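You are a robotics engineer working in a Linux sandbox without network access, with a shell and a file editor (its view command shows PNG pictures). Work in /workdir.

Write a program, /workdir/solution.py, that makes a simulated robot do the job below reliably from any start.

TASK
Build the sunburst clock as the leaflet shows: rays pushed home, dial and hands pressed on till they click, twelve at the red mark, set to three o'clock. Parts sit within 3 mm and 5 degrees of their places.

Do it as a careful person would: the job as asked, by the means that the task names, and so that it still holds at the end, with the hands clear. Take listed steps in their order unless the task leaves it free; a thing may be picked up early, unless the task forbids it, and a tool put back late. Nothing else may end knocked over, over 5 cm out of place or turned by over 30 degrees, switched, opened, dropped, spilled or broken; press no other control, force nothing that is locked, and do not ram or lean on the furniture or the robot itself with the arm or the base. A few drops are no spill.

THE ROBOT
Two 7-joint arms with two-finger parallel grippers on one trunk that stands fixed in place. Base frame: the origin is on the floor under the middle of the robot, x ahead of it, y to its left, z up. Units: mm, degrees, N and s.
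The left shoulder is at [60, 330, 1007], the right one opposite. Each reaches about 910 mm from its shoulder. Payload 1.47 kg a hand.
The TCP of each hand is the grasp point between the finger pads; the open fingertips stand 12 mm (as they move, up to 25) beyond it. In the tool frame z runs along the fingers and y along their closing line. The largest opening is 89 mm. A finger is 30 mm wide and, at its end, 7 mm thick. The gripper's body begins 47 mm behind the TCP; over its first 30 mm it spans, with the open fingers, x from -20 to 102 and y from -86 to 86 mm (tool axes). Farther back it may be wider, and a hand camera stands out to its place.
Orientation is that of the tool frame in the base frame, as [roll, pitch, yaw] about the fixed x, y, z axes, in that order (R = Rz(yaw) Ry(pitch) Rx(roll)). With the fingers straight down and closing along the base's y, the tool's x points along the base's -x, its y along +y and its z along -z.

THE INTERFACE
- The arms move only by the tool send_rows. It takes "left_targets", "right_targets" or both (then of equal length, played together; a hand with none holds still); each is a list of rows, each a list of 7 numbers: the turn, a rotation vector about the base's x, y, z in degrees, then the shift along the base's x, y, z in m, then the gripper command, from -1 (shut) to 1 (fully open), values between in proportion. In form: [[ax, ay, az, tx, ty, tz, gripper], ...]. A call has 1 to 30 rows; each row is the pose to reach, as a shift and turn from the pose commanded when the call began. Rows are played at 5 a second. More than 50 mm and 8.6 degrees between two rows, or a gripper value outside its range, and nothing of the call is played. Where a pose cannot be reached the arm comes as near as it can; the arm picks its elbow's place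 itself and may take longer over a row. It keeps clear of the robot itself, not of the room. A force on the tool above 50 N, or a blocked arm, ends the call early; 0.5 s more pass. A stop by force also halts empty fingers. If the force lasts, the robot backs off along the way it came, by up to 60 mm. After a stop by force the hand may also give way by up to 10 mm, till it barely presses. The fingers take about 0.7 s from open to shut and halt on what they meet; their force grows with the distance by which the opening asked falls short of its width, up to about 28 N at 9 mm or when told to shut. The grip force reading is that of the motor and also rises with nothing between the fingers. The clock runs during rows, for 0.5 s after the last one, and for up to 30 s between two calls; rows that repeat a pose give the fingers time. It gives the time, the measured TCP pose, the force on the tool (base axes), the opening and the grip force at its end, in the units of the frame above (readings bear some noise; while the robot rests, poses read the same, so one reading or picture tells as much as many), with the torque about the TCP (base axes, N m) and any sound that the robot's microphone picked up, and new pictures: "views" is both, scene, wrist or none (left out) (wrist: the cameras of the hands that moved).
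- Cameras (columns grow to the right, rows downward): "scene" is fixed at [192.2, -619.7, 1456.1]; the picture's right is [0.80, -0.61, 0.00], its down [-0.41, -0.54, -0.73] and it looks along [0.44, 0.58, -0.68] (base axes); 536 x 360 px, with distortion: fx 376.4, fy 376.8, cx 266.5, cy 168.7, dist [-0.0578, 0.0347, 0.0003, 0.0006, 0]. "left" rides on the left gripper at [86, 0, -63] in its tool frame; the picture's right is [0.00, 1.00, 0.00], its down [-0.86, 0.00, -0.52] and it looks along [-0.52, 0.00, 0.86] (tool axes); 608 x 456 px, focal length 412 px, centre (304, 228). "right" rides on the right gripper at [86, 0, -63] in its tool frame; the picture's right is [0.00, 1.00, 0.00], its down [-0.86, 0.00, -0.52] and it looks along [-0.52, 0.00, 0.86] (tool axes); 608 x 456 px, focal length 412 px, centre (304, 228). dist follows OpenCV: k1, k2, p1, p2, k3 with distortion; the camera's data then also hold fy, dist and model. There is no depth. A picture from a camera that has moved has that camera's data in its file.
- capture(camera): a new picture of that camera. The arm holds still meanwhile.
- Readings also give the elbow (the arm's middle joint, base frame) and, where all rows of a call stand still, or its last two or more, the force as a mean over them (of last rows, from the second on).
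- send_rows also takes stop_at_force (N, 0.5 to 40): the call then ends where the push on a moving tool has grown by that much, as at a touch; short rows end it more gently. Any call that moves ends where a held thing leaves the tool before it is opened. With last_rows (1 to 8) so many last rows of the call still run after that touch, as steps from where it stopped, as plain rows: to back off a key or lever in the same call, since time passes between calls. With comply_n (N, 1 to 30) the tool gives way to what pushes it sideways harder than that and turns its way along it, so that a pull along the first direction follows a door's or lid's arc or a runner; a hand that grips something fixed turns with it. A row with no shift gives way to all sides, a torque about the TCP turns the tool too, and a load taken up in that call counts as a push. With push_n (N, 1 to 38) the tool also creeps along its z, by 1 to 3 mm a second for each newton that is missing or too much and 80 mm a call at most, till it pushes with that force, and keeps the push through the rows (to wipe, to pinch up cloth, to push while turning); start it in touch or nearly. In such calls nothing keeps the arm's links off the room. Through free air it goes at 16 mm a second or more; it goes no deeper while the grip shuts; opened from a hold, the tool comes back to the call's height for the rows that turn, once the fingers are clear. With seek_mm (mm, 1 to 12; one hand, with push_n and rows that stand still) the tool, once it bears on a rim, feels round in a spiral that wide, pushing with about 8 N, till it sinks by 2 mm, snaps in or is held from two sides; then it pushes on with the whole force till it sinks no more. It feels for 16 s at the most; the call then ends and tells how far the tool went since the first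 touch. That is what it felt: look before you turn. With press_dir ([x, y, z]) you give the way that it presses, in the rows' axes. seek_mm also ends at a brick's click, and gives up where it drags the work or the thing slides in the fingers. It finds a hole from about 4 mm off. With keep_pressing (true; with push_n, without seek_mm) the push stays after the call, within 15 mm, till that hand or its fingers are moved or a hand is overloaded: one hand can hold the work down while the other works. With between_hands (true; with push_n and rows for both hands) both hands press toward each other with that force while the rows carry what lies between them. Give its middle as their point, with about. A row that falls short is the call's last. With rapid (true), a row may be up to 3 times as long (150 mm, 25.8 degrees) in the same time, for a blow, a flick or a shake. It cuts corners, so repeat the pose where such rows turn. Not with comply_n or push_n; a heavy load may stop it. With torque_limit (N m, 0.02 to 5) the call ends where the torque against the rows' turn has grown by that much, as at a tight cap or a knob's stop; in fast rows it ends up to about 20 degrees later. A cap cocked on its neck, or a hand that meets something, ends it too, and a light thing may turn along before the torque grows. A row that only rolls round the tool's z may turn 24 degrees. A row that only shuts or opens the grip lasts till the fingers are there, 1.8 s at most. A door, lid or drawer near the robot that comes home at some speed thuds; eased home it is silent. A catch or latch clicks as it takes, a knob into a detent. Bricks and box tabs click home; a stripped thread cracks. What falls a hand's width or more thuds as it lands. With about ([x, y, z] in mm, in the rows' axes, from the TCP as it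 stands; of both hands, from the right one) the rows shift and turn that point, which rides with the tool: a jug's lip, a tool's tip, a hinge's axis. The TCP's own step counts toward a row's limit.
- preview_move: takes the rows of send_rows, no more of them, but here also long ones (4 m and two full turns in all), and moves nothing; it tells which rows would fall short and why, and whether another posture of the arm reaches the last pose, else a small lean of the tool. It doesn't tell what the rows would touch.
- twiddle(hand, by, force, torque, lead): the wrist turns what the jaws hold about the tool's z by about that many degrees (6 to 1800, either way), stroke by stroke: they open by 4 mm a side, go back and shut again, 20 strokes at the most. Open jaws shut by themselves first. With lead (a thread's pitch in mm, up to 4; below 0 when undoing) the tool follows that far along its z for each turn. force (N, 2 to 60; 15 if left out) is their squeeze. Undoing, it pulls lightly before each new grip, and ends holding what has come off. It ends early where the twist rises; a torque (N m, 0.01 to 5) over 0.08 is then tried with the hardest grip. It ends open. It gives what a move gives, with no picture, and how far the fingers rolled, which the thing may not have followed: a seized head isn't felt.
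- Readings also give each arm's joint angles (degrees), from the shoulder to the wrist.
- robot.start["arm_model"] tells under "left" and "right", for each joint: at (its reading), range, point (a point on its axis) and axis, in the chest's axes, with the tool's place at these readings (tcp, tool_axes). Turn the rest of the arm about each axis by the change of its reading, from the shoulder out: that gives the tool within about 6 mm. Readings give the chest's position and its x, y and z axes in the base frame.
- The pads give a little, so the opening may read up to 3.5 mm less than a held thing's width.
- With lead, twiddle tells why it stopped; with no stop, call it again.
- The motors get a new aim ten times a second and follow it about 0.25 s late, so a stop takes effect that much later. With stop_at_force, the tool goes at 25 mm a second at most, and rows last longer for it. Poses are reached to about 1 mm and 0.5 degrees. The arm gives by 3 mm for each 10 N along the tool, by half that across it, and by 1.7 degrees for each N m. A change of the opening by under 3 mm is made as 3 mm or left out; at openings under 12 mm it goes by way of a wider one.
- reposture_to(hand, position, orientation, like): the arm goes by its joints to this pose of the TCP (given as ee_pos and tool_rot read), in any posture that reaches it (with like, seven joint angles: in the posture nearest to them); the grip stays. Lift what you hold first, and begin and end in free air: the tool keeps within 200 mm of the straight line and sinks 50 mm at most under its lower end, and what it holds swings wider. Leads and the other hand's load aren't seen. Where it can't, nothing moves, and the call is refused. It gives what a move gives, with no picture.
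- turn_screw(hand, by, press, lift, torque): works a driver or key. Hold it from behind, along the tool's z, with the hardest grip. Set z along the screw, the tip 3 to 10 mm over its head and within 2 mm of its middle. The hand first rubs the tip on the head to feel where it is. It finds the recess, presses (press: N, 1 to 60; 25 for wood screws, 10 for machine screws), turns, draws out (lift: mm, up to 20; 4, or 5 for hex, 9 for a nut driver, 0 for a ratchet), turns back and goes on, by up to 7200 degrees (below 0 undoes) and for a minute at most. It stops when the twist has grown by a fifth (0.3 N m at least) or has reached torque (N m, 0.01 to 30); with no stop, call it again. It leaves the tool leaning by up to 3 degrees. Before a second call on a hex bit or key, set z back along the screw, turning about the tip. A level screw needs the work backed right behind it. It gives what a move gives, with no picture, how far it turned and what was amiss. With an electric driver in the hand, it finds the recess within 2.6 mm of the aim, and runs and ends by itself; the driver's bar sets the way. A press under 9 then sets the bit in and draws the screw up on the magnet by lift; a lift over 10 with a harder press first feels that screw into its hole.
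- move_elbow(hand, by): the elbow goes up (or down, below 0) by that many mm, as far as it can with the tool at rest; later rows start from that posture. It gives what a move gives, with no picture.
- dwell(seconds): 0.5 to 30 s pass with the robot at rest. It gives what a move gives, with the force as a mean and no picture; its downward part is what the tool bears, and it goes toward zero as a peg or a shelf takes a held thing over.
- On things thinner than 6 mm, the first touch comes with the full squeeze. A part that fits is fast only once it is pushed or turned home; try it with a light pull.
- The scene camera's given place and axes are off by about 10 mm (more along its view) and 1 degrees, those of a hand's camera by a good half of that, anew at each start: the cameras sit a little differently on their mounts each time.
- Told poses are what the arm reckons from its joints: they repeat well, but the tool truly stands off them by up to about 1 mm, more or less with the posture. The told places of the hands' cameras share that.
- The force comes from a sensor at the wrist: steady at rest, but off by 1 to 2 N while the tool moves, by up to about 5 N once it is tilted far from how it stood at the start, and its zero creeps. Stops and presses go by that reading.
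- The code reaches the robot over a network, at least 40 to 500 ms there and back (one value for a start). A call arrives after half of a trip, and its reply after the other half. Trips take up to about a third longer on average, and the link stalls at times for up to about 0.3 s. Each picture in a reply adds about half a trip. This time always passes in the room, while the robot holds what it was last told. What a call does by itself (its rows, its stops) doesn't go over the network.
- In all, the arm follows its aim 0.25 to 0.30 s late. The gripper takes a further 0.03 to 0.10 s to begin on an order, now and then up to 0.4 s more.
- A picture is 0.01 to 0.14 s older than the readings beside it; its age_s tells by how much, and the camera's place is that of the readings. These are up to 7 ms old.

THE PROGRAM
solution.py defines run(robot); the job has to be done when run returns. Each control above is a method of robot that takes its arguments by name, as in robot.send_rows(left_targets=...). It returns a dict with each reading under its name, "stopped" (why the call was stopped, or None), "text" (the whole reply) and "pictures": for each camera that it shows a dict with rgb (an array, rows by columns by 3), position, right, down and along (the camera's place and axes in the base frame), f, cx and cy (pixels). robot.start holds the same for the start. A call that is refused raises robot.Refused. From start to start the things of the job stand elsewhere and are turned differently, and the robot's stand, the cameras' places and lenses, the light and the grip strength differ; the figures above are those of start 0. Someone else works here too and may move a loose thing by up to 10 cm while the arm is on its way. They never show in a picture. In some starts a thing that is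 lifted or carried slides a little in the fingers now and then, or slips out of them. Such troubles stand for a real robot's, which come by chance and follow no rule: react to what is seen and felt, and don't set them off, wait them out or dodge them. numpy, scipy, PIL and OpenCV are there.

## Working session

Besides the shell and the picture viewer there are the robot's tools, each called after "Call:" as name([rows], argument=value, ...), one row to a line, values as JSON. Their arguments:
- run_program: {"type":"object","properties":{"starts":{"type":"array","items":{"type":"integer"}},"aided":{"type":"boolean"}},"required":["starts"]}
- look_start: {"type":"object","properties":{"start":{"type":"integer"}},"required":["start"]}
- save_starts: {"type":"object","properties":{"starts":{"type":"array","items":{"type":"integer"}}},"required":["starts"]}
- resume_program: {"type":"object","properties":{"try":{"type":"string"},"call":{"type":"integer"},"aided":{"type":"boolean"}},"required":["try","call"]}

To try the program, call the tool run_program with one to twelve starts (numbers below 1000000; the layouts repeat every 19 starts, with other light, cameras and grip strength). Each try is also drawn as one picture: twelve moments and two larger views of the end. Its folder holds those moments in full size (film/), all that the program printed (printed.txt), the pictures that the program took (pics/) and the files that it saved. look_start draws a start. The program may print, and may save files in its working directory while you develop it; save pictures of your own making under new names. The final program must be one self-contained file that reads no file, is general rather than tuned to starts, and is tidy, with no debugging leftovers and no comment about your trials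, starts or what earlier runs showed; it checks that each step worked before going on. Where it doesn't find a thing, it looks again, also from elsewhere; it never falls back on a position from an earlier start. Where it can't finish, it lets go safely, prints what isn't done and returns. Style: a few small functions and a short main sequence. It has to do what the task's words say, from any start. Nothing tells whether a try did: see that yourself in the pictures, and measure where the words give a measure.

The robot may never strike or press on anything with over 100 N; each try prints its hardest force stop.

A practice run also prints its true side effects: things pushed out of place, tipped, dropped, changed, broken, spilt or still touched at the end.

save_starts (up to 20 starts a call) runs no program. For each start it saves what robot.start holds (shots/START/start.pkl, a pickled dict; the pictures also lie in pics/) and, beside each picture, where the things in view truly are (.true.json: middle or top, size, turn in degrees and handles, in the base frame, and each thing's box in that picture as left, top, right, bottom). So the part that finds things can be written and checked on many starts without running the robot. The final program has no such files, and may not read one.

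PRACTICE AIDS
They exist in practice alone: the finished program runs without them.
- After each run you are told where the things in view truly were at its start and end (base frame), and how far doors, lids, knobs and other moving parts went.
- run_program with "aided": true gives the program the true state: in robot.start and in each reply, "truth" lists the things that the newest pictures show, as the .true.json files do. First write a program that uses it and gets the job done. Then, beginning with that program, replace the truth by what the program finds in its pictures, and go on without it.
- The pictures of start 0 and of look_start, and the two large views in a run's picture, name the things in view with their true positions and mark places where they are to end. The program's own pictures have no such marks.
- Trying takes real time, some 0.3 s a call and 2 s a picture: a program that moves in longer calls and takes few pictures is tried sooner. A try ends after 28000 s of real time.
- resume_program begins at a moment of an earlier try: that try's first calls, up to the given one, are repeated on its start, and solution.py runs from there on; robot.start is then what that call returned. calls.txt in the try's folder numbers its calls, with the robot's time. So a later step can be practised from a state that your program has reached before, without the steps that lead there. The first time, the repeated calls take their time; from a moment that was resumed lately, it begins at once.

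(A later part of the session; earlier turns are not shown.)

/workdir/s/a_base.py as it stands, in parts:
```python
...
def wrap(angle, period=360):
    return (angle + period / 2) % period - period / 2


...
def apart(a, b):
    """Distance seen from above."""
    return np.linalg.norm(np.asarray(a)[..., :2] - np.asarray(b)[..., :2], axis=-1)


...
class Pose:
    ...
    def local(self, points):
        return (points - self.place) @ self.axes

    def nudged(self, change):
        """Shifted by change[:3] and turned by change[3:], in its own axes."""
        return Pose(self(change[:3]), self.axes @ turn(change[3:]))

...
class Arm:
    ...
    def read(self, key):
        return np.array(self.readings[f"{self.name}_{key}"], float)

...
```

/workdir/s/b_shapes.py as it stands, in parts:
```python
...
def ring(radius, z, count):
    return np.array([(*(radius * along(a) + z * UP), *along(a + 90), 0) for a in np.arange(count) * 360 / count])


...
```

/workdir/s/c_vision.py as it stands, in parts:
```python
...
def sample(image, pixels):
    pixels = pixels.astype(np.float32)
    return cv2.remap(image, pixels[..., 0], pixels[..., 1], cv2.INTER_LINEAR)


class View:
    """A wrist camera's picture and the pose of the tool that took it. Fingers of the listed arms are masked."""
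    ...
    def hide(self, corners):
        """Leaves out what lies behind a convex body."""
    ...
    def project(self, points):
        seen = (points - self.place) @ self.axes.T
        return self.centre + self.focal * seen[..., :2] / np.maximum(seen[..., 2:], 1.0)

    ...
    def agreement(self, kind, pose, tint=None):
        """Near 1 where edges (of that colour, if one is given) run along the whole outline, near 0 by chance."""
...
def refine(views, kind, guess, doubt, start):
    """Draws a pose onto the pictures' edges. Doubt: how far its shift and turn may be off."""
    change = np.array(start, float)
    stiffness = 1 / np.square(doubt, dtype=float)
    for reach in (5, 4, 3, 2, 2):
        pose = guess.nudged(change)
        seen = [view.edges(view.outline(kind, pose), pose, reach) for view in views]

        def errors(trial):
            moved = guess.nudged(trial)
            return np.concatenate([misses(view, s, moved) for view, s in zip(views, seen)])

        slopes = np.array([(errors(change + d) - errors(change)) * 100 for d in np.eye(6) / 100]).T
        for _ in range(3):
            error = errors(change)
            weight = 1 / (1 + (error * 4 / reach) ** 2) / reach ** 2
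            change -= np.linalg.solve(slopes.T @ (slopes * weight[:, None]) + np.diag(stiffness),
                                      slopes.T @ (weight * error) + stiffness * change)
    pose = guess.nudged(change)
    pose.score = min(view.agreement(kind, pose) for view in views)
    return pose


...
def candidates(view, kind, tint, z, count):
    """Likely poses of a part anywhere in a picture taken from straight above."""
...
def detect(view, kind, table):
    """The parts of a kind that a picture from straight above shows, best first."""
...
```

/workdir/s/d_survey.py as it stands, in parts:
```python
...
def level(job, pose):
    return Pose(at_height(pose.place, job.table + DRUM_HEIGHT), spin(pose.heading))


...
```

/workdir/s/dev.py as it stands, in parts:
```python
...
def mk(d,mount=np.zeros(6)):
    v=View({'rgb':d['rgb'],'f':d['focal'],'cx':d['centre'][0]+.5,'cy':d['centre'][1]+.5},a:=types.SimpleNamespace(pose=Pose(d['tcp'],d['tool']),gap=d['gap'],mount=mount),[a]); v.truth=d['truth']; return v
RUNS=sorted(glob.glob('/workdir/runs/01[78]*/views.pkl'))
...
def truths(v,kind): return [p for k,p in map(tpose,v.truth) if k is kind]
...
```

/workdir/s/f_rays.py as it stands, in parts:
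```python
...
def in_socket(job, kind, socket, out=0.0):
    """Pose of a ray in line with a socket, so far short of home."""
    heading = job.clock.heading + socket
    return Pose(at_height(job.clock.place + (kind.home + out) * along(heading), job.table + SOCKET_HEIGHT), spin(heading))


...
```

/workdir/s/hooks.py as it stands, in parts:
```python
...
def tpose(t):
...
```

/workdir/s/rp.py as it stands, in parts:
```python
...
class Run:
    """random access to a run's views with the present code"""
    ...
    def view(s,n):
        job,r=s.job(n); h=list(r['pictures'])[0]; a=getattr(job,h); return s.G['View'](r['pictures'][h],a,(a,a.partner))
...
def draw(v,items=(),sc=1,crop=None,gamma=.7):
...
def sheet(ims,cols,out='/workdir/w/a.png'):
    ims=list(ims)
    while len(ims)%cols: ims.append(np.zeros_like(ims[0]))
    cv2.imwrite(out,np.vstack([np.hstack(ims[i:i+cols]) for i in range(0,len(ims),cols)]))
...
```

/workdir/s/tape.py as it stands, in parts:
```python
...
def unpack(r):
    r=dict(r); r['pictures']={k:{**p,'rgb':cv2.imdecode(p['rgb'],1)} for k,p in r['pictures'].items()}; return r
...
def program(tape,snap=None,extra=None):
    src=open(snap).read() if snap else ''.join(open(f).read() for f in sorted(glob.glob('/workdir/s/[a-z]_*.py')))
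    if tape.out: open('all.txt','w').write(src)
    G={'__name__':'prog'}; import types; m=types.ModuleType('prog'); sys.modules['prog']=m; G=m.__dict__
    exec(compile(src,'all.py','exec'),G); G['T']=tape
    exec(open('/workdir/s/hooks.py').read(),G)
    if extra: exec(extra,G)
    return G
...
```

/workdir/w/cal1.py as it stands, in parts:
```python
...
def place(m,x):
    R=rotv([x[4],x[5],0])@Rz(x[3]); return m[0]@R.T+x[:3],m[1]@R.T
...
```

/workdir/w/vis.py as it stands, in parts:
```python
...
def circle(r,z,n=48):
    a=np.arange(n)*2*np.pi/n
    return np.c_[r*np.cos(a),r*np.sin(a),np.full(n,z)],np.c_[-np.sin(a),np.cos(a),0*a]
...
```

```bash
cd /workdir/s; cat > t10.py <<'E'
from rp import *
import pickle,types
np.set_printoptions(precision=1,suppress=True,linewidth=200)
T=types.SimpleNamespace(out=None,n=0,truth=None); G=tape.program(T); globals().update({k:v for k,v in G.items() if not k.startswith('__')})
locate=G['_loc']
rows=[]
def load():
  for run,n,mount,r in pickle.load(open('/workdir/w/insp.pkl','rb')):
    r=tape.unpack(r); job=Job(types.SimpleNamespace(start=r)); job.table=729.85
    for a in (job.left,job.right): a.mount=mount.get(a.name,np.zeros(6))
    h=list(r['pictures'])[0]; a=getattr(job,h); v=View(r['pictures'][h],a,(a,a.partner))
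    tp=[tpose(t) for t in r['truth']]; D=[p for k,p in tp if k is DRUM]
    if not D or any(k is DIAL and apart(p.place,D[0].place)<9 for k,p in tp): continue
    job.clock=level(job,locate([v],DRUM,level(job,D[0]),(2,2,.3,.1,.1,1)))
    v.hide(job.clock(ring(62,0,32)[:,:3]))
    yield run,n,job,v,tp,D[0]
if __name__=='__main__':
  for run,n,job,v,tp,D in load():
    for kind in (WALNUT,ROD):
        for s in SOCKETS[kind]:
            home=in_socket(job,kind,s); t=[apart(p.place,D.place)-kind.home for k,p in tp if k is kind and abs(home.local(p.place)[1])<6 and -9<home.local(p.place)[0]<22]
            fits=[locate([v],kind,in_socket(job,kind,s,o).nudged(DROOP),(4,1.5,.3,.3,.3,1),1) for o in (0,13)]
            ray=max(fits,key=lambda p:p.score)
            rows.append((run,n,kind.name,s,t[0] if t else None,home.local(ray.place)[0],ray.score,[v.agreement(kind,ray,c) for c in (RUDDY,DARK,YELLOW)],wrap(home.heading)))
  pickle.dump(rows,open('/workdir/w/rows.pkl','wb'))
  np.set_printoptions(precision=2)
  for k in ('walnut ray','brass rod'):
    for filled in (1,0):
        a=np.array([[r[6],*r[7]] for r in rows if r[2]==k and (r[4] is not None)==filled]); print(k,filled,len(a),'\n',np.percentile(a,[0,2,10,50,90,98,100],axis=0).T)
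    e=np.array([r[5]-r[4] for r in rows if r[2]==k and r[4] is not None]); print('err',np.percentile(e,[0,2,10,50,90,98,100]))
  for r in rows:
    if r[4] is not None and (r[6]<.55 or abs(r[5]-r[4])>2): print(r[:4],np.round([r[4],r[5],r[6],*r[7],r[8]],2))
E
time python t10.py
```

```text
walnut ray 1 175 
 [[ 0.05  0.55  0.87  0.91  0.93  0.94  0.95]
 [-0.03  0.35  0.71  0.76  0.82  0.85  0.87]
 [-0.6   0.01  0.11  0.57  0.95  0.97  0.97]
 [-0.66 -0.53 -0.45 -0.17  0.26  0.32  0.56]]
walnut ray 0 155 
 [[-0.1  -0.03 -0.02  0.01  0.18  0.26  0.3 ]
 [-0.17 -0.06 -0.04 -0.    0.03  0.12  0.2 ]
 [-0.3  -0.28 -0.15 -0.01  0.06  0.13  0.35]
 [-0.18 -0.13 -0.05  0.    0.04  0.09  0.16]]
err [-1.57 -1.42 -0.95 -0.15  0.62  1.58 18.53]
brass rod 1 51 
 [[ 0.79  0.82  0.88  0.93  0.95  0.96  0.97]
 [-0.97 -0.97 -0.96 -0.93 -0.8  -0.72 -0.54]
 [ 0.54  0.57  0.78  0.91  0.97  0.98  0.98]
 [ 0.6   0.74  0.83  0.94  0.98  0.98  0.98]]
brass rod 0 279 
 [[-0.11 -0.06 -0.03 -0.    0.02  0.05  0.06]
 [-0.06 -0.05 -0.03 -0.    0.02  0.04  0.05]
 [-0.09 -0.08 -0.06 -0.02  0.03  0.07  0.12]
 [-0.07 -0.06 -0.04 -0.01  0.04  0.06  0.09]]
err [-0.99 -0.76 -0.41  0.12  0.88  1.28  3.59]
('023', 191, 'walnut ray', 240) [ 11.69  10.49   0.5    0.17   0.23  -0.1  137.09]
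('023', 219, 'walnut ray', 240) [ 15.64  14.95   0.41  -0.03   0.11  -0.01 133.09]
('023', 362, 'walnut ray', 0) [  0.53   5.72   0.69   0.61   0.11  -0.51 129.77]
('023', 362, 'brass rod', 30) [  2.8    6.38   0.84  -0.91   0.66   0.9  159.77]
('023', 388, 'walnut ray', 120) [   6.45    8.07    0.55    0.68    0.43    0.   -133.2 ]
('023', 416, 'walnut ray', 60) [ -5.16  13.36   0.05   0.04  -0.    -0.06 132.71]
('023', 523, 'walnut ray', 120) [ 6.09 10.82  0.69  0.67  0.21 -0.51 74.29]
real	0m55.151s
user	1m47.492s
sys	0m0.197s
```

```bash
cd /workdir/s; cat > t11.py <<'E'
from t10 import *
ims=[]
for run,n,job,v,tp,D in load():
    if (run,n) in (('023',362),('023',523),('023',159),('020_start1',313)):
        items=[]
        for kind in (WALNUT,ROD):
          for s in SOCKETS[kind]:
            fits=[locate([v],kind,in_socket(job,kind,s,o).nudged(DROOP),(4,1.5,.3,.3,.3,1),1) for o in (0,13)]
            ray=max(fits,key=lambda p:p.score)
            if ray.score>.4: items.append((kind,ray))
        ims.append(draw(v,items,sc=1.5,gamma=1)[:,100:-100])
sheet(ims,2)
E
python t11.py
```

```text
(no output)
```

View /workdir/w/a.png

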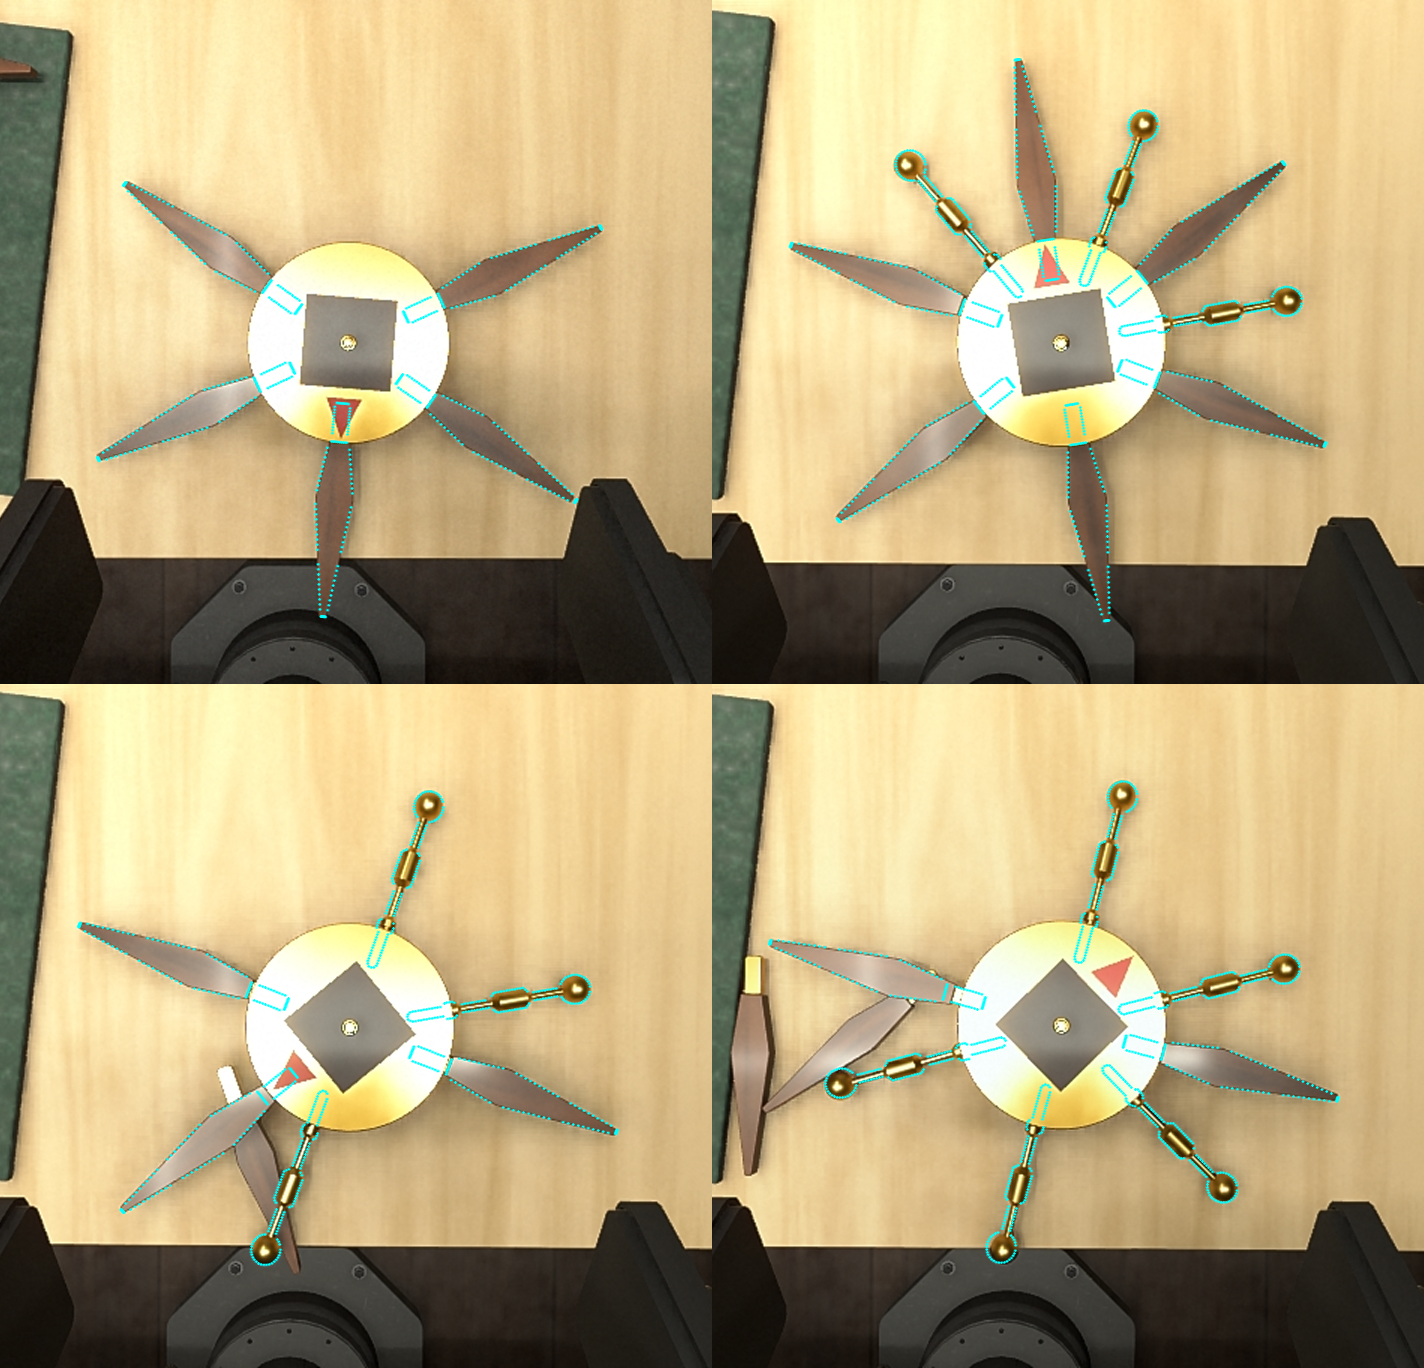

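```bash
cd /workdir; ls shots | tr '\n' ' '; ls shots/3 shots/3/pics; python - <<'E'
import json,glob
for f in glob.glob('/workdir/shots/3/pics/*scene*.true.json'):
    d=json.load(open(f)); print(type(d)); 
    for t in (d if isinstance(d,list) else d.get('things',d)): print(t)
E
```

```text
0 1 10 11 12 13 14 15 16 17 18 2 3 4 5 6 7 8 9 shots/3:
pics
start.pkl

shots/3/pics:
000_left.json
000_left.png
000_left.true.json
000_right.json
000_right.png
000_right.true.json
000_scene.json
000_scene.png
000_scene.true.json
<class 'dict'>
{'name': 'clock drum', 'centre': [708.0, -60.0, 756.0], 'size': [124.0, 124.0, 52.0], 'yaw': -171.0, 'tilt': 0, 'foot_top_z': [730.0, 783.0], 'box': [227, 131, 266, 162]}
{'name': 'walnut ray', 'centre': [613.0, 214.0, 752.0], 'size': [136.0, 24.0, 9.0], 'yaw': -93.0, 'tilt': 0, 'foot_top_z': [748.0, 757.0], 'box': [193, 95, 202, 116]}
{'name': 'brass rod', 'centre': [590.0, -424.0, 750.0], 'size': [112.0, 18.0, 18.0], 'yaw': -90.0, 'tilt': 0, 'foot_top_z': [741.0, 759.0], 'box': [243, 229, 261, 266]}
{'name': 'walnut ray', 'centre': [659.0, 212.0, 752.0], 'size': [136.0, 24.0, 9.0], 'yaw': -93.0, 'tilt': 0, 'foot_top_z': [748.0, 757.0], 'box': [204, 92, 214, 114]}
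{'name': 'brass rod', 'centre': [625.0, -424.0, 750.0], 'size': [112.0, 18.0, 18.0], 'yaw': -90.0, 'tilt': 0, 'foot_top_z': [741.0, 759.0], 'box': [255, 224, 275, 261]}
{'name': 'walnut ray', 'centre': [705.0, 209.0, 752.0], 'size': [136.0, 24.0, 9.0], 'yaw': -93.0, 'tilt': 0, 'foot_top_z': [748.0, 757.0], 'box': [216, 90, 227, 111]}
{'name': 'brass rod', 'centre': [660.0, -424.0, 750.0], 'size': [112.0, 18.0, 18.0], 'yaw': -90.0, 'tilt': 0, 'foot_top_z': [741.0, 759.0], 'box': [268, 220, 289, 256]}
{'name': 'walnut ray', 'centre': [751.0, 207.0, 752.0], 'size': [136.0, 24.0, 9.0], 'yaw': -93.0, 'tilt': 0, 'foot_top_z': [748.0, 757.0], 'box': [228, 88, 238, 109]}
{'name': 'brass rod', 'centre': [605.0, -543.0, 737.0], 'size': [112.0, 18.0, 18.0], 'yaw': -161.0, 'tilt': 90, 'foot_top_z': [725.0, 748.0], 'box': [255, 274, 294, 307]}
{'name': 'walnut ray', 'centre': [797.0, 205.0, 752.0], 'size': [136.0, 24.0, 9.0], 'yaw': -93.0, 'tilt': 0, 'foot_top_z': [748.0, 757.0], 'box': [239, 86, 251, 106]}
{'name': 'brass rod', 'centre': [551.0, -376.0, 737.0], 'size': [112.0, 18.0, 18.0], 'yaw': 85.0, 'tilt': 3, 'foot_top_z': [725.0, 748.0], 'box': [222, 221, 236, 258]}
{'name': 'walnut ray', 'centre': [843.0, 202.0, 752.0], 'size': [136.0, 24.0, 9.0], 'yaw': -93.0, 'tilt': 0, 'foot_top_z': [748.0, 757.0], 'box': [250, 84, 263, 104]}
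{'name': 'brass rod', 'centre': [726.0, -536.0, 737.0], 'size': [112.0, 18.0, 18.0], 'yaw': -2.0, 'tilt': 126, 'foot_top_z': [721.0, 752.0], 'box': [299, 257, 343, 278]}
{'name': 'clock dial', 'centre': [885.0, -453.0, 755.0], 'size': [132.0, 132.0, 14.0], 'yaw': 108.0, 'tilt': 9, 'foot_top_z': [734.0, 776.0], 'box': [335, 198, 385, 241]}
{'name': 'short hour hand', 'centre': [679.0, 315.0, 742.0], 'size': [47.0, 16.0, 8.0], 'yaw': -3.0, 'tilt': 0, 'foot_top_z': [738.0, 746.0], 'box': [202, 89, 213, 93]}
{'name': 'long minute hand', 'centre': [798.0, 309.0, 743.0], 'size': [14.0, 63.0, 10.0], 'yaw': -93.0, 'tilt': 0, 'foot_top_z': [738.0, 748.0]}
```

```bash
cd /workdir; cat > s/t12.py <<'E'
import json,glob,numpy as np,cv2
ims=[]
for s in range(19):
    T={}
    for f in glob.glob(f'/workdir/shots/{s}/pics/*.true.json'):
        d=json.load(open(f))
        for t in d['things']:
            if 'centre' in t: T[(t['name'],tuple(t['centre']))]=t
    im=np.full((200,400,3),255,np.uint8); P=lambda x,y:(int((480-y)/3),int((1020-x)/3))
    rack=[]
    for (n,c),t in T.items():
        if 'size' not in t or 'yaw' not in t or c[2]<700: continue
        a=np.radians(t['yaw']); R=np.array([[np.cos(a),-np.sin(a)],[np.sin(a),np.cos(a)]])
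        pts=np.array([P(*(np.array(c[:2])+R@(np.array(t['size'][:2])/2*k))) for k in ([1,1],[1,-1],[-1,-1],[-1,1])])
        col=(0,0,255) if n=='brass rod' and c[2]<745 else (0,0,0)
        if n in('clock drum','clock dial'): cv2.circle(im,P(*c[:2]),21,(255,0,0),1)
        else: cv2.polylines(im,[pts],True,col,1)
        if n=='clock drum': cv2.circle(im,P(*c[:2]),60,(200,200,200),1); print(s,c, len([1 for k in T if k[0]=='brass rod']),[k[1] for k in T if k[0]=='brass rod' and k[1][2]<745])
    cv2.line(im,P(525 if s in(3,9) else 475,500),P(525 if s in(3,9) else 475,-800),(0,160,0),1)
    cv2.putText(im,str(s),(3,15),0,.5,(0,0,0),1); cv2.rectangle(im,(0,0),(399,199),(128,128,128)); ims.append(im)
ims.append(ims[0]*0)
cv2.imwrite('/workdir/w/a.png',np.vstack([np.hstack(ims[i:i+4]) for i in range(0,20,4)]))
E
python s/t12.py
```

```text
0 (633.0, -76.0, 756.0) 6 [(500.0, -346.0, 737.0)]
1 (659.0, -94.0, 756.0) 6 [(846.0, -346.0, 737.0), (550.0, -562.0, 737.0)]
2 (703.0, -131.0, 756.0) 6 []
3 (708.0, -60.0, 756.0) 6 [(605.0, -543.0, 737.0), (551.0, -376.0, 737.0), (726.0, -536.0, 737.0)]
4 (701.0, -39.0, 756.0) 6 [(683.0, -284.0, 737.0), (841.0, -285.0, 737.0), (504.0, -461.0, 737.0)]
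5 (723.0, -159.0, 756.0) 6 [(595.0, -510.0, 737.0)]
6 (687.0, -113.0, 756.0) 6 []
7 (688.0, 72.0, 756.0) 6 []
8 (617.0, 5.0, 756.0) 6 [(629.0, -367.0, 743.0), (672.0, -148.0, 737.0), (865.0, -168.0, 737.0)]
9 (726.0, -106.0, 756.0) 6 [(686.0, -391.0, 737.0)]
10 (624.0, -48.0, 756.0) 6 [(486.0, -339.0, 737.0), (734.0, -185.0, 737.0)]
11 (722.0, -54.0, 756.0) 6 [(649.0, -342.0, 737.0), (588.0, -524.0, 737.0)]
12 (688.0, -102.0, 756.0) 6 []
13 (694.0, 3.0, 756.0) 6 [(547.0, -497.0, 737.0)]
14 (621.0, -141.0, 756.0) 6 [(505.0, -365.0, 737.0), (608.0, -286.0, 737.0)]
15 (727.0, -103.0, 756.0) 6 [(505.0, -405.0, 741.0)]
16 (728.0, -132.0, 756.0) 6 []
17 (611.0, 32.0, 756.0) 6 [(503.0, -354.0, 737.0)]
18 (745.0, 64.0, 756.0) 6 [(599.0, -432.0, 737.0), (587.0, -168.0, 737.0)]
```

View /workdir/w/a.png

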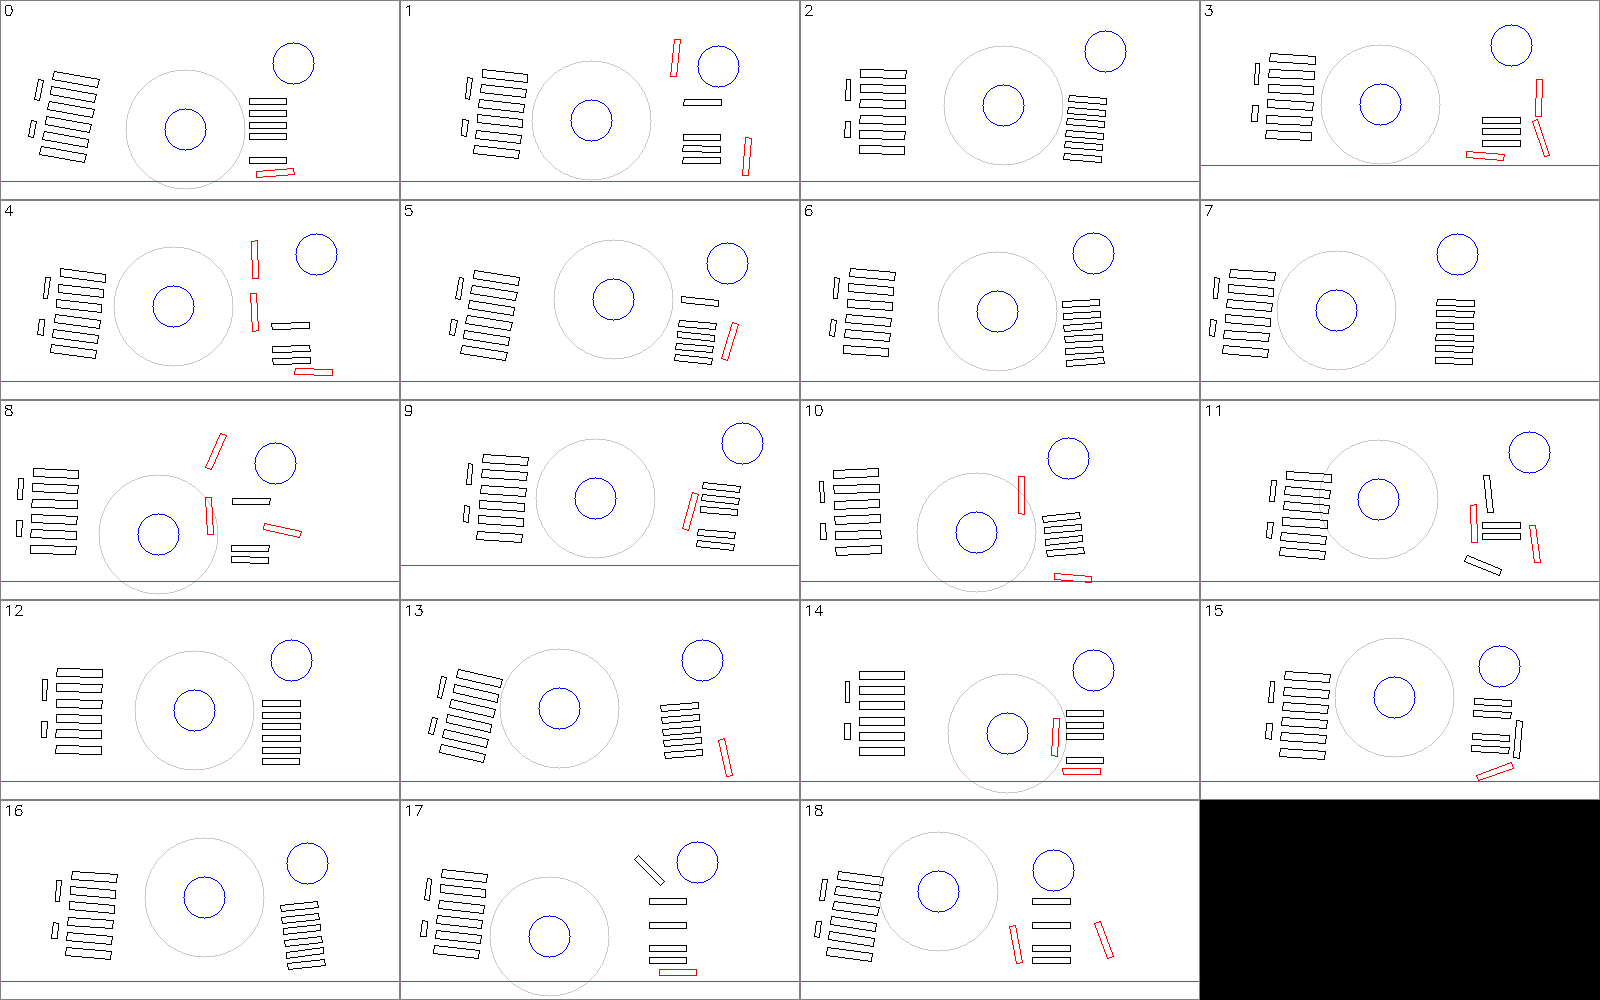

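```bash
cd /workdir/s; cat > t13.py <<'E'
from rp import *
np.set_printoptions(precision=2,suppress=True,linewidth=200)
R=Run('023'); G=R.G
for n in (69,118):
    v=R.view(n); print(n,[(p.place.round(),round(p.score,2)) for p in G['detect'](v,G['ROD'],729.85)])
res=[];still=[]
for run in ('023','024','020_start1'):
    t=tape.read(sorted(glob.glob(f'/workdir/runs/{run}*'))[-1]+'/tape.pkl'); prev=None
    for a,b in zip(t,t[1:]):
        for h in ('left','right'):
            if h+'_targets' in b[1] and len(b[1])<=2:
                c=np.array(b[1][h+'_targets'][-1][3:6])*1000; d=np.array(b[2][h+'_ee_pos'])-a[2][h+'_ee_pos']
                if np.linalg.norm(b[2][h+'_wrist_force'])<1.6 and np.linalg.norm(a[2][h+'_wrist_force'])<1.6 and not b[2]['stopped']:
                    if 0<np.linalg.norm(c)<2.5:
                        res.append(np.r_[c,d-c,*(prev if prev is not None else [np.nan]*3)]); prev=d-c
                    else:
                        prev=None
                        if not c.any(): still.append(d)
res=np.array(res); print(len(res),'cmd',res[:,:3].std(0),'resid',res[:,3:6].std(0),'slope',[np.polyfit(res[:,i],res[:,3+i],1)[0].round(2) for i in range(3)],'still',np.std(still,0))
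print(res[:30,:6])
E
python t13.py
```

```text
69 [(array([ 558., -558.,  740.]), np.float64(0.67))]
118 [(array([ 713., -439.,  742.]), np.float64(0.79)), (array([ 570., -435.,  743.]), np.float64(0.7)), (array([ 606., -434.,  743.]), np.float64(0.69))]
121 cmd [0.4 0.4 0.4] resid [0.4 0.4 0.4] slope [np.float64(0.13), np.float64(0.18), np.float64(0.42)] still [0.3 0.4 0.4]
[[ 0.1  0.  -0.1  0.7 -0.5 -0.2]
 [-0.9 -0.3  0.  -0.6 -0.4 -0.3]
 [-0.8  0.5  0.  -0.2  0.3  0. ]
 [ 0.6  0.4  0.4 -0.1  0.6  0.9]
 [ 0.   0.   0.7 -0.7  0.7 -0.8]
 [ 0.6  0.6 -0.  -0.1  0.1 -0.2]
 [-0.4 -0.6  0.2  0.2 -0.4  0.6]
 [-0.2  0.4 -0.6 -0.  -0.4 -0.7]
 [ 0.4 -0.1 -0.4  0.1 -0.1 -0.7]
 [-0.1  0.1  0.7  0.2 -0.   0.4]
 [ 0.   0.   0.   0.1  0.1  0.1]
 [-0.2  0.9  0.   0.2 -0.8  0. ]
 [ 0.   0.   0.   0.   0.  -0. ]
 [ 0.1 -0.1  1.1 -0.1  0.2  1. ]
 [ 0.1 -0.2 -1.   0.1  0.3 -0.5]
 [ 0.4  0.5  0.6 -0.3 -1.1  0.2]
 [ 0.3  1.1 -0.2  0.1  1.   0.1]
 [-0.1 -1.  -0.1 -0.1  0.1 -0.3]
 [ 0.4  0.9 -0.6  0.2  0.  -0.8]
 [-0.2 -0.   0.8  0.1  0.3  0.1]
 [ 0.5 -0.1  0.  -0.4  0.1  0. ]
 [-0.7  0.1  0.7 -0.1  0.2  0.3]
 [ 0.5  0.2  0.  -0.5 -0.2  0. ]
 [-0.4 -0.2  0.2  0.5  0.1 -0.1]
 [-0.5 -0.1  0.1 -1.3 -0.5 -0.2]
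 [-0.2 -0.5 -0.2  0.3  0.5  0.1]
 [-0.3 -0.5 -0.1 -0.6 -0.7  0.2]
 [-1.5  0.6 -0.2 -0.1 -0.2  0.5]
 [ 0.1  0.2 -0.5 -0.4 -0.1 -0.8]
 [ 0.4  0.1  0.8 -0.5 -0.2  0.2]]
```

```bash
cd /workdir/s; cat > t14.py <<'E'
from rp import *
R=Run('023'); G=R.G; globals().update({k:v for k,v in G.items() if not k.startswith('__')}); locate=G['_loc']
ims=[]
for n in (69,118):
    v=R.view(n); it=[]
    for g in candidates(v,ROD,YELLOW,744,14):
        p=locate([v],ROD,g,ROD.doubt,1); print(n,g.place.round(),round(g.heading),p.place.round(),round(p.score,2),round(v.agreement(ROD,p,YELLOW),2)); it.append((ROD,p))
    ims.append(draw(v,it[:0],sc=1.3,gamma=1))
sheet(ims,2)
E
python t14.py
```

```text
69 [ 712. -437.  744.] -92 [ 712. -434.  740.] 0.59 0.59
69 [ 606. -435.  744.] -92 [ 606. -436.  743.] 0.76 0.76
69 [ 557. -559.  744.] -8 [ 558. -558.  740.] 0.77 0.57
69 [ 571. -433.  744.] -92 [ 570. -431.  741.] 0.61 0.5
69 [ 642. -456.  744.] 180 [ 643. -459.  747.] 0.54 -0.19
69 [ 710. -474.  744.] -92 [ 711. -475.  745.] 0.25 0.57
69 [ 633. -456.  744.] 180 [ 636. -459.  746.] 0.52 -0.17
69 [ 606. -397.  744.] -92 [ 607. -397.  742.] 0.29 0.45
69 [ 714. -129.  744.] -16 [ 714. -128.  744.] 0.63 0.52
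69 [ 775. -427.  744.] 72 [ 775. -428.  745.] 0.44 0.49
69 [ 643. -412.  744.] 180 [ 644. -415.  747.] 0.59 -0.16
69 [ 613. -410.  744.] 180 [ 614. -415.  746.] 0.38 -0.1
69 [ 676. -414.  744.] -4 [ 677. -416.  746.] 0.61 -0.22
69 [ 613. -454.  744.] 180 [ 616. -457.  744.] 0.54 0.1
118 [ 712. -438.  744.] -92 [ 713. -438.  742.] 0.8 0.79
118 [ 607. -434.  744.] -92 [ 606. -434.  743.] 0.7 0.7
118 [ 571. -435.  744.] -92 [ 571. -435.  743.] 0.69 0.71
118 [697. -32. 744.] 40 [697. -33. 743.] 0.54 0.47
118 [ 642. -456.  744.] 180 [ 643. -459.  747.] 0.57 -0.15
118 [ 605. -472.  744.] -92 [ 605. -472.  743.] 0.24 0.51
118 [ 710. -475.  744.] -92 [ 711. -475.  744.] 0.28 0.56
118 [ 631. -456.  744.] 180 [ 632. -459.  746.] 0.44 -0.0
118 [ 675. -456.  744.] 0 [ 676. -459.  748.] 0.57 -0.2
118 [720. -15. 744.] 40 [720. -15. 744.] 0.34 0.43
118 [ 776. -428.  744.] 72 [ 777. -430.  745.] 0.4 0.26
118 [ 642. -412.  744.] 180 [ 644. -415.  746.] 0.54 -0.18
118 [ 613. -454.  744.] 180 [ 612. -457.  748.] 0.39 -0.15
118 [ 712. -131.  744.] -20 [ 712. -131.  743.] 0.6 0.47
```

View /workdir/w/a.png

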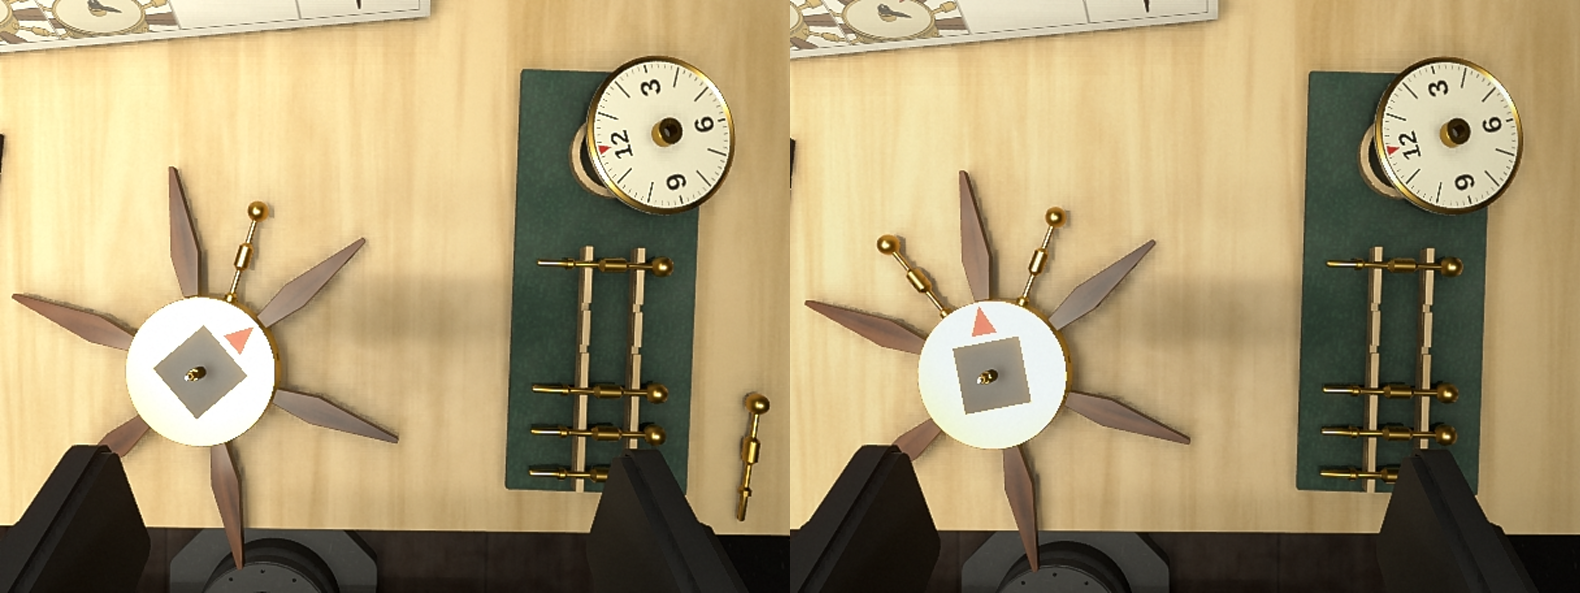

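```bash
cd /workdir/s; cat t4.py dev.py; cat o1.txt | head -30; ls -la ../w/*.pkl ../runs/018_start38
```

```text
from dev import *
M=load('mounts.pkl'); kinds=eval(sys.argv[1]); np.set_printoptions(precision=2)
for kind in kinds:
  TP=[];FP=[];E=[]; t0=time.time()
  for f in RUNS:
    D=load(f); best={}
    for n in ('s_left','s_right','s_right2','s_mid'):
        v=mk(D[n],M[f[-12:-10]+('l' if 'left' in n else 'r')]); T=truths(v,kind)
        for t in T: best.setdefault(tuple(t.place.round(-0)),(0,None))
        for p in detect(v,kind,730):
            m=[t for t in T if apart(t.place,p.place)<8 and abs(wrap(t.heading-p.heading))<10]
            if m:
                k=tuple(m[0].place.round())
                if p.score>best[k][0]: best[k]=(p.score,np.r_[p.place-m[0].place,turn_vector(m[0].axes.T@p.axes)])
            else: FP.append((round(float(p.score),2),f[-12:-10],n,p.place.round(),round(p.heading)))
    for k,b in best.items():
        TP.append((round(float(b[0]),2),f[-12:-10],np.array(k)))
        if b[1] is not None: E.append(b[1])
  print(kind.name,len(TP),'time',round((time.time()-t0)/44,2)); print(' worst',sorted(TP,key=lambda a:a[0])[:6]); print(' FP',sorted(FP,key=lambda a:-a[0])[:5]); print(' err',np.mean(E,0),np.std(E,0),abs(np.array(E)).max(0))
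import pickle,glob,time,sys,types
src=''.join(open(f).read() for f in sorted(glob.glob('/workdir/s/[a-z]_*.py')))
exec(compile(src,'all.py','exec'))
np.set_printoptions(precision=1,suppress=True,linewidth=170)
def mk(d,mount=np.zeros(6)):
    v=View({'rgb':d['rgb'],'f':d['focal'],'cx':d['centre'][0]+.5,'cy':d['centre'][1]+.5},a:=types.SimpleNamespace(pose=Pose(d['tcp'],d['tool']),gap=d['gap'],mount=mount),[a]); v.truth=d['truth']; return v
RUNS=sorted(glob.glob('/workdir/runs/01[78]*/views.pkl'))
def load(f): return pickle.load(open(f,'rb'))
def tpose(t):
    n=t['name']; c=np.array(t['centre']); y=t['yaw']
    if n=='clock drum': return DRUM,Pose(at_height(c,754),spin(y+90))
    if n=='clock dial': return DIAL,Pose(c-[0,0,3],spin(y+90))
    if n=='walnut ray': return WALNUT,Pose(c-8*along(y),spin(y))
    if n=='brass rod': return ROD,Pose(c+6*along(y),spin(y)@turn([0,-2.83*(c[2]<748),0]))
    if n=='short hour hand': return HOUR,Pose(c-15.7*along(y)-[0,0,4],spin(y))
    if n=='long minute hand': return MINUTE,Pose(c-24.5*along(y+90)-[0,0,5],spin(y+90))
    return None,None
def truths(v,kind): return [p for k,p in map(tpose,v.truth) if k is kind]
def draw(v,items,sc=2,crop=None,gamma=.7,mask=False):
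    im=(v.rgb/255)**gamma*255
    if mask: im=im*(1-.0)+(1-v.clear[...,None])*[60,0,60]
    im=cv2.resize(im.clip(0,255)[:,:,::-1].astype(np.uint8),None,fx=sc,fy=sc,interpolation=cv2.INTER_CUBIC); U=[]
    for kind,pose in items:
        uv=(v.trace(v.outline(kind,pose),pose)[0]+.5)*sc-.5; U.append(uv)
        for q in uv: cv2.circle(im,tuple(int(round(a*16)) for a in q),12,(255,255,0),-1,cv2.LINE_AA,4)
    if crop:
        c=(np.vstack(U).min(0)+np.vstack(U).max(0))/2; im=cv2.getRectSubPix(im,crop,tuple(map(float,c)))
    return im
def sheet(ims,cols,out='/workdir/w/a.png'):
    ims=list(ims)
    while len(ims)%cols: ims.append(np.zeros_like(ims[0]))
    cv2.imwrite(out,np.vstack([np.hstack(ims[i:i+cols]) for i in range(0,len(ims),cols)]))
walnut ray 66 time 1.81
 worst [(0.7, '46', array([800., 320., 752.])), (0.7, '41', array([843., 210., 752.])), (0.73, '38', array([557., 299., 752.])), (0.74, '49', array([790., 161., 752.])), (0.74, '50', array([801., 249., 752.])), (0.75, '46', array([754., 322., 752.]))]
 FP []
 err [ 0.33  0.29 -5.16 -0.03  0.19  0.06] [2.11 1.7  1.22 0.65 0.46 0.31] [7.23 7.01 6.7  1.11 1.18 0.8 ]
hour hand 11 time 1.13
 worst [(0.84, '46', array([618., 423., 738.])), (0.87, '38', array([618., 386., 738.])), (0.87, '41', array([663., 316., 738.])), (0.87, '42', array([622., 358., 738.])), (0.87, '48', array([610., 409., 738.])), (0.87, '54', array([612., 315., 738.]))]
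 FP [(0.81, '38', 's_left', array([729., 368., 738.]), -12), (0.79, '39', 's_left', array([734., 277., 738.]), -8), (0.79, '39', 's_right', array([ 895., -347.,  738.]), -177), (0.78, '42', 's_right2', array([ 886., -283.,  738.]), -172), (0.78, '47', 's_mid', array([777., 274., 737.]), -9)]
 err [ 0.1   0.18 -0.23  0.07  0.07 -0.7 ] [1.96 0.43 0.12 0.07 0.07 0.91] [5.89 1.08 0.51 0.16 0.17 2.55]
drum 11 time 0.45
 worst [(0.95, '41', array([708., -60., 754.])), (0.96, '47', array([ 726., -106.,  754.])), (0.96, '54', array([ 728., -132.,  754.])), (0.97, '46', array([617.,   5., 754.])), (0.97, '39', array([659., -94., 754.])), (0.97, '42', array([701., -39., 754.]))]
 FP []
 err [ 0.61 -0.23 -1.15 -0.    0.    0.14] [1.13 1.13 1.01 0.01 0.01 0.24] [2.26 3.2  2.87 0.02 0.03 0.57]
-rw-r--r-- 1 agent agent 23595226 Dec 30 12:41 ../w/insp.pkl
-rw-r--r-- 1 agent agent    91757 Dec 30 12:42 ../w/rows.pkl

../runs/018_start38:
total 20108
drwxr-xr-x  4 agent agent     4096 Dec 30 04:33 .
drwxr-xr-x 33 agent agent     4096 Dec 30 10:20 ..
-rw-r--r--  1 agent agent     1081 Jan  1  1970 calls.txt
drwxr-xr-x  2 agent agent     4096 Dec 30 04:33 film
-rw-r--r--  1 agent agent  1364516 Jan  1  1970 film.png
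drwxr-xr-x  2 agent agent     4096 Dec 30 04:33 pics
-rw-r--r--  1 agent agent        0 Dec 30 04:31 printed.txt
-rw-r--r--  1 agent agent     3545 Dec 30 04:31 solution.py
-rw-r--r--  1 agent agent 19194408 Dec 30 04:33 views.pkl
```

```bash
cd /workdir/s; export OMP_NUM_THREADS=1 OPENBLAS_NUM_THREADS=1; cat > t15.py <<'E'
from dev import *
M=load('mounts.pkl'); kind=eval(sys.argv[1]); np.set_printoptions(precision=2); kind.plain=.4
S=[];FP=[]
for f in RUNS:
    D=load(f)
    for n in (('s_right','s_right2') if kind is ROD else ('s_left',)):
        v=mk(D[n],M[f[-12:-10]+('l' if 'left' in n else 'r')]); T=[t for t in truths(v,kind) if sample(v.clear,v.project(t([[-60,0,0],[0,0,0],[48,0,0]]))[None]).min()>.9]
        P=detect(v,kind,730)
        for t in T: S.append((round(max([0]+[float(p.score) for p in P if apart(t.place,p.place)<9 and abs(wrap(t.heading-p.heading))<10]),2),f[-12:-10],n,t.place.round().tolist()))
        FP+=[round(float(p.score),2) for p in P if not any(apart(t.place,p.place)<9 and abs(wrap(t.heading-p.heading))<10 for t in truths(v,kind))]
S.sort(); print(len(S),np.percentile([s[0] for s in S],[0,5,10,25,50,90]),S[:5],'FP',sorted(FP)[::-1][:8])
E
(python t15.py ROD > o1.txt &  python t15.py WALNUT > o2.txt; wait); cat o1.txt o2.txt
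python - <<'E'
s=open('c_vision.py').read()
s=s.replace('''    for reach in (5, 4, 3, 2, 2):
''','''    widest = np.clip(2.5 * views[-1].focal / np.linalg.norm(guess.place - views[-1].place), 2, 5)
    for reach in np.rint(2 * np.interp(range(5), [0, 3], [widest, 2])) / 2:
''')
open('c_vision.py','w').write(s)
E
(python t15.py ROD > o1.txt &  python t15.py WALNUT > o2.txt; wait); cat o1.txt o2.txt
```

```text
114 [0.47 0.6  0.63 0.68 0.74 0.85] [(0.47, '49', 's_right', [525.0, -364.0, 746.0]), (0.5, '52', 's_right2', [680.0, -380.0, 750.0]), (0.52, '48', 's_right', [740.0, -185.0, 737.0]), (0.54, '41', 's_right2', [590.0, -430.0, 750.0]), (0.59, '46', 's_right', [870.0, -170.0, 737.0])] FP [0.66, 0.52, 0.46, 0.46, 0.41]
66 [0.78 0.79 0.8  0.82 0.84 0.87] [(0.78, '42', 's_left', [703.0, 251.0, 752.0]), (0.79, '41', 's_left', [705.0, 217.0, 752.0]), (0.79, '42', 's_left', [611.0, 262.0, 752.0]), (0.79, '42', 's_left', [657.0, 256.0, 752.0]), (0.79, '48', 's_left', [661.0, 315.0, 752.0])] FP [0.6, 0.58, 0.58, 0.57, 0.57, 0.57, 0.57, 0.57]
114 [0.53 0.64 0.66 0.7  0.75 0.86] [(0.53, '38', 's_right2', [540.0, -330.0, 750.0]), (0.54, '48', 's_right', [740.0, -185.0, 737.0]), (0.6, '41', 's_right2', [732.0, -536.0, 737.0]), (0.62, '38', 's_right2', [715.0, -330.0, 750.0]), (0.63, '38', 's_right', [715.0, -330.0, 750.0])] FP [0.66, 0.54, 0.47, 0.45, 0.44, 0.44, 0.41]
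66 [0.78 0.79 0.8  0.82 0.84 0.88] [(0.78, '42', 's_left', [703.0, 251.0, 752.0]), (0.79, '41', 's_left', [705.0, 217.0, 752.0]), (0.79, '42', 's_left', [611.0, 262.0, 752.0]), (0.79, '42', 's_left', [657.0, 256.0, 752.0]), (0.79, '48', 's_left', [661.0, 315.0, 752.0])] FP [0.6, 0.58, 0.58, 0.57, 0.57, 0.57, 0.57, 0.57]
```

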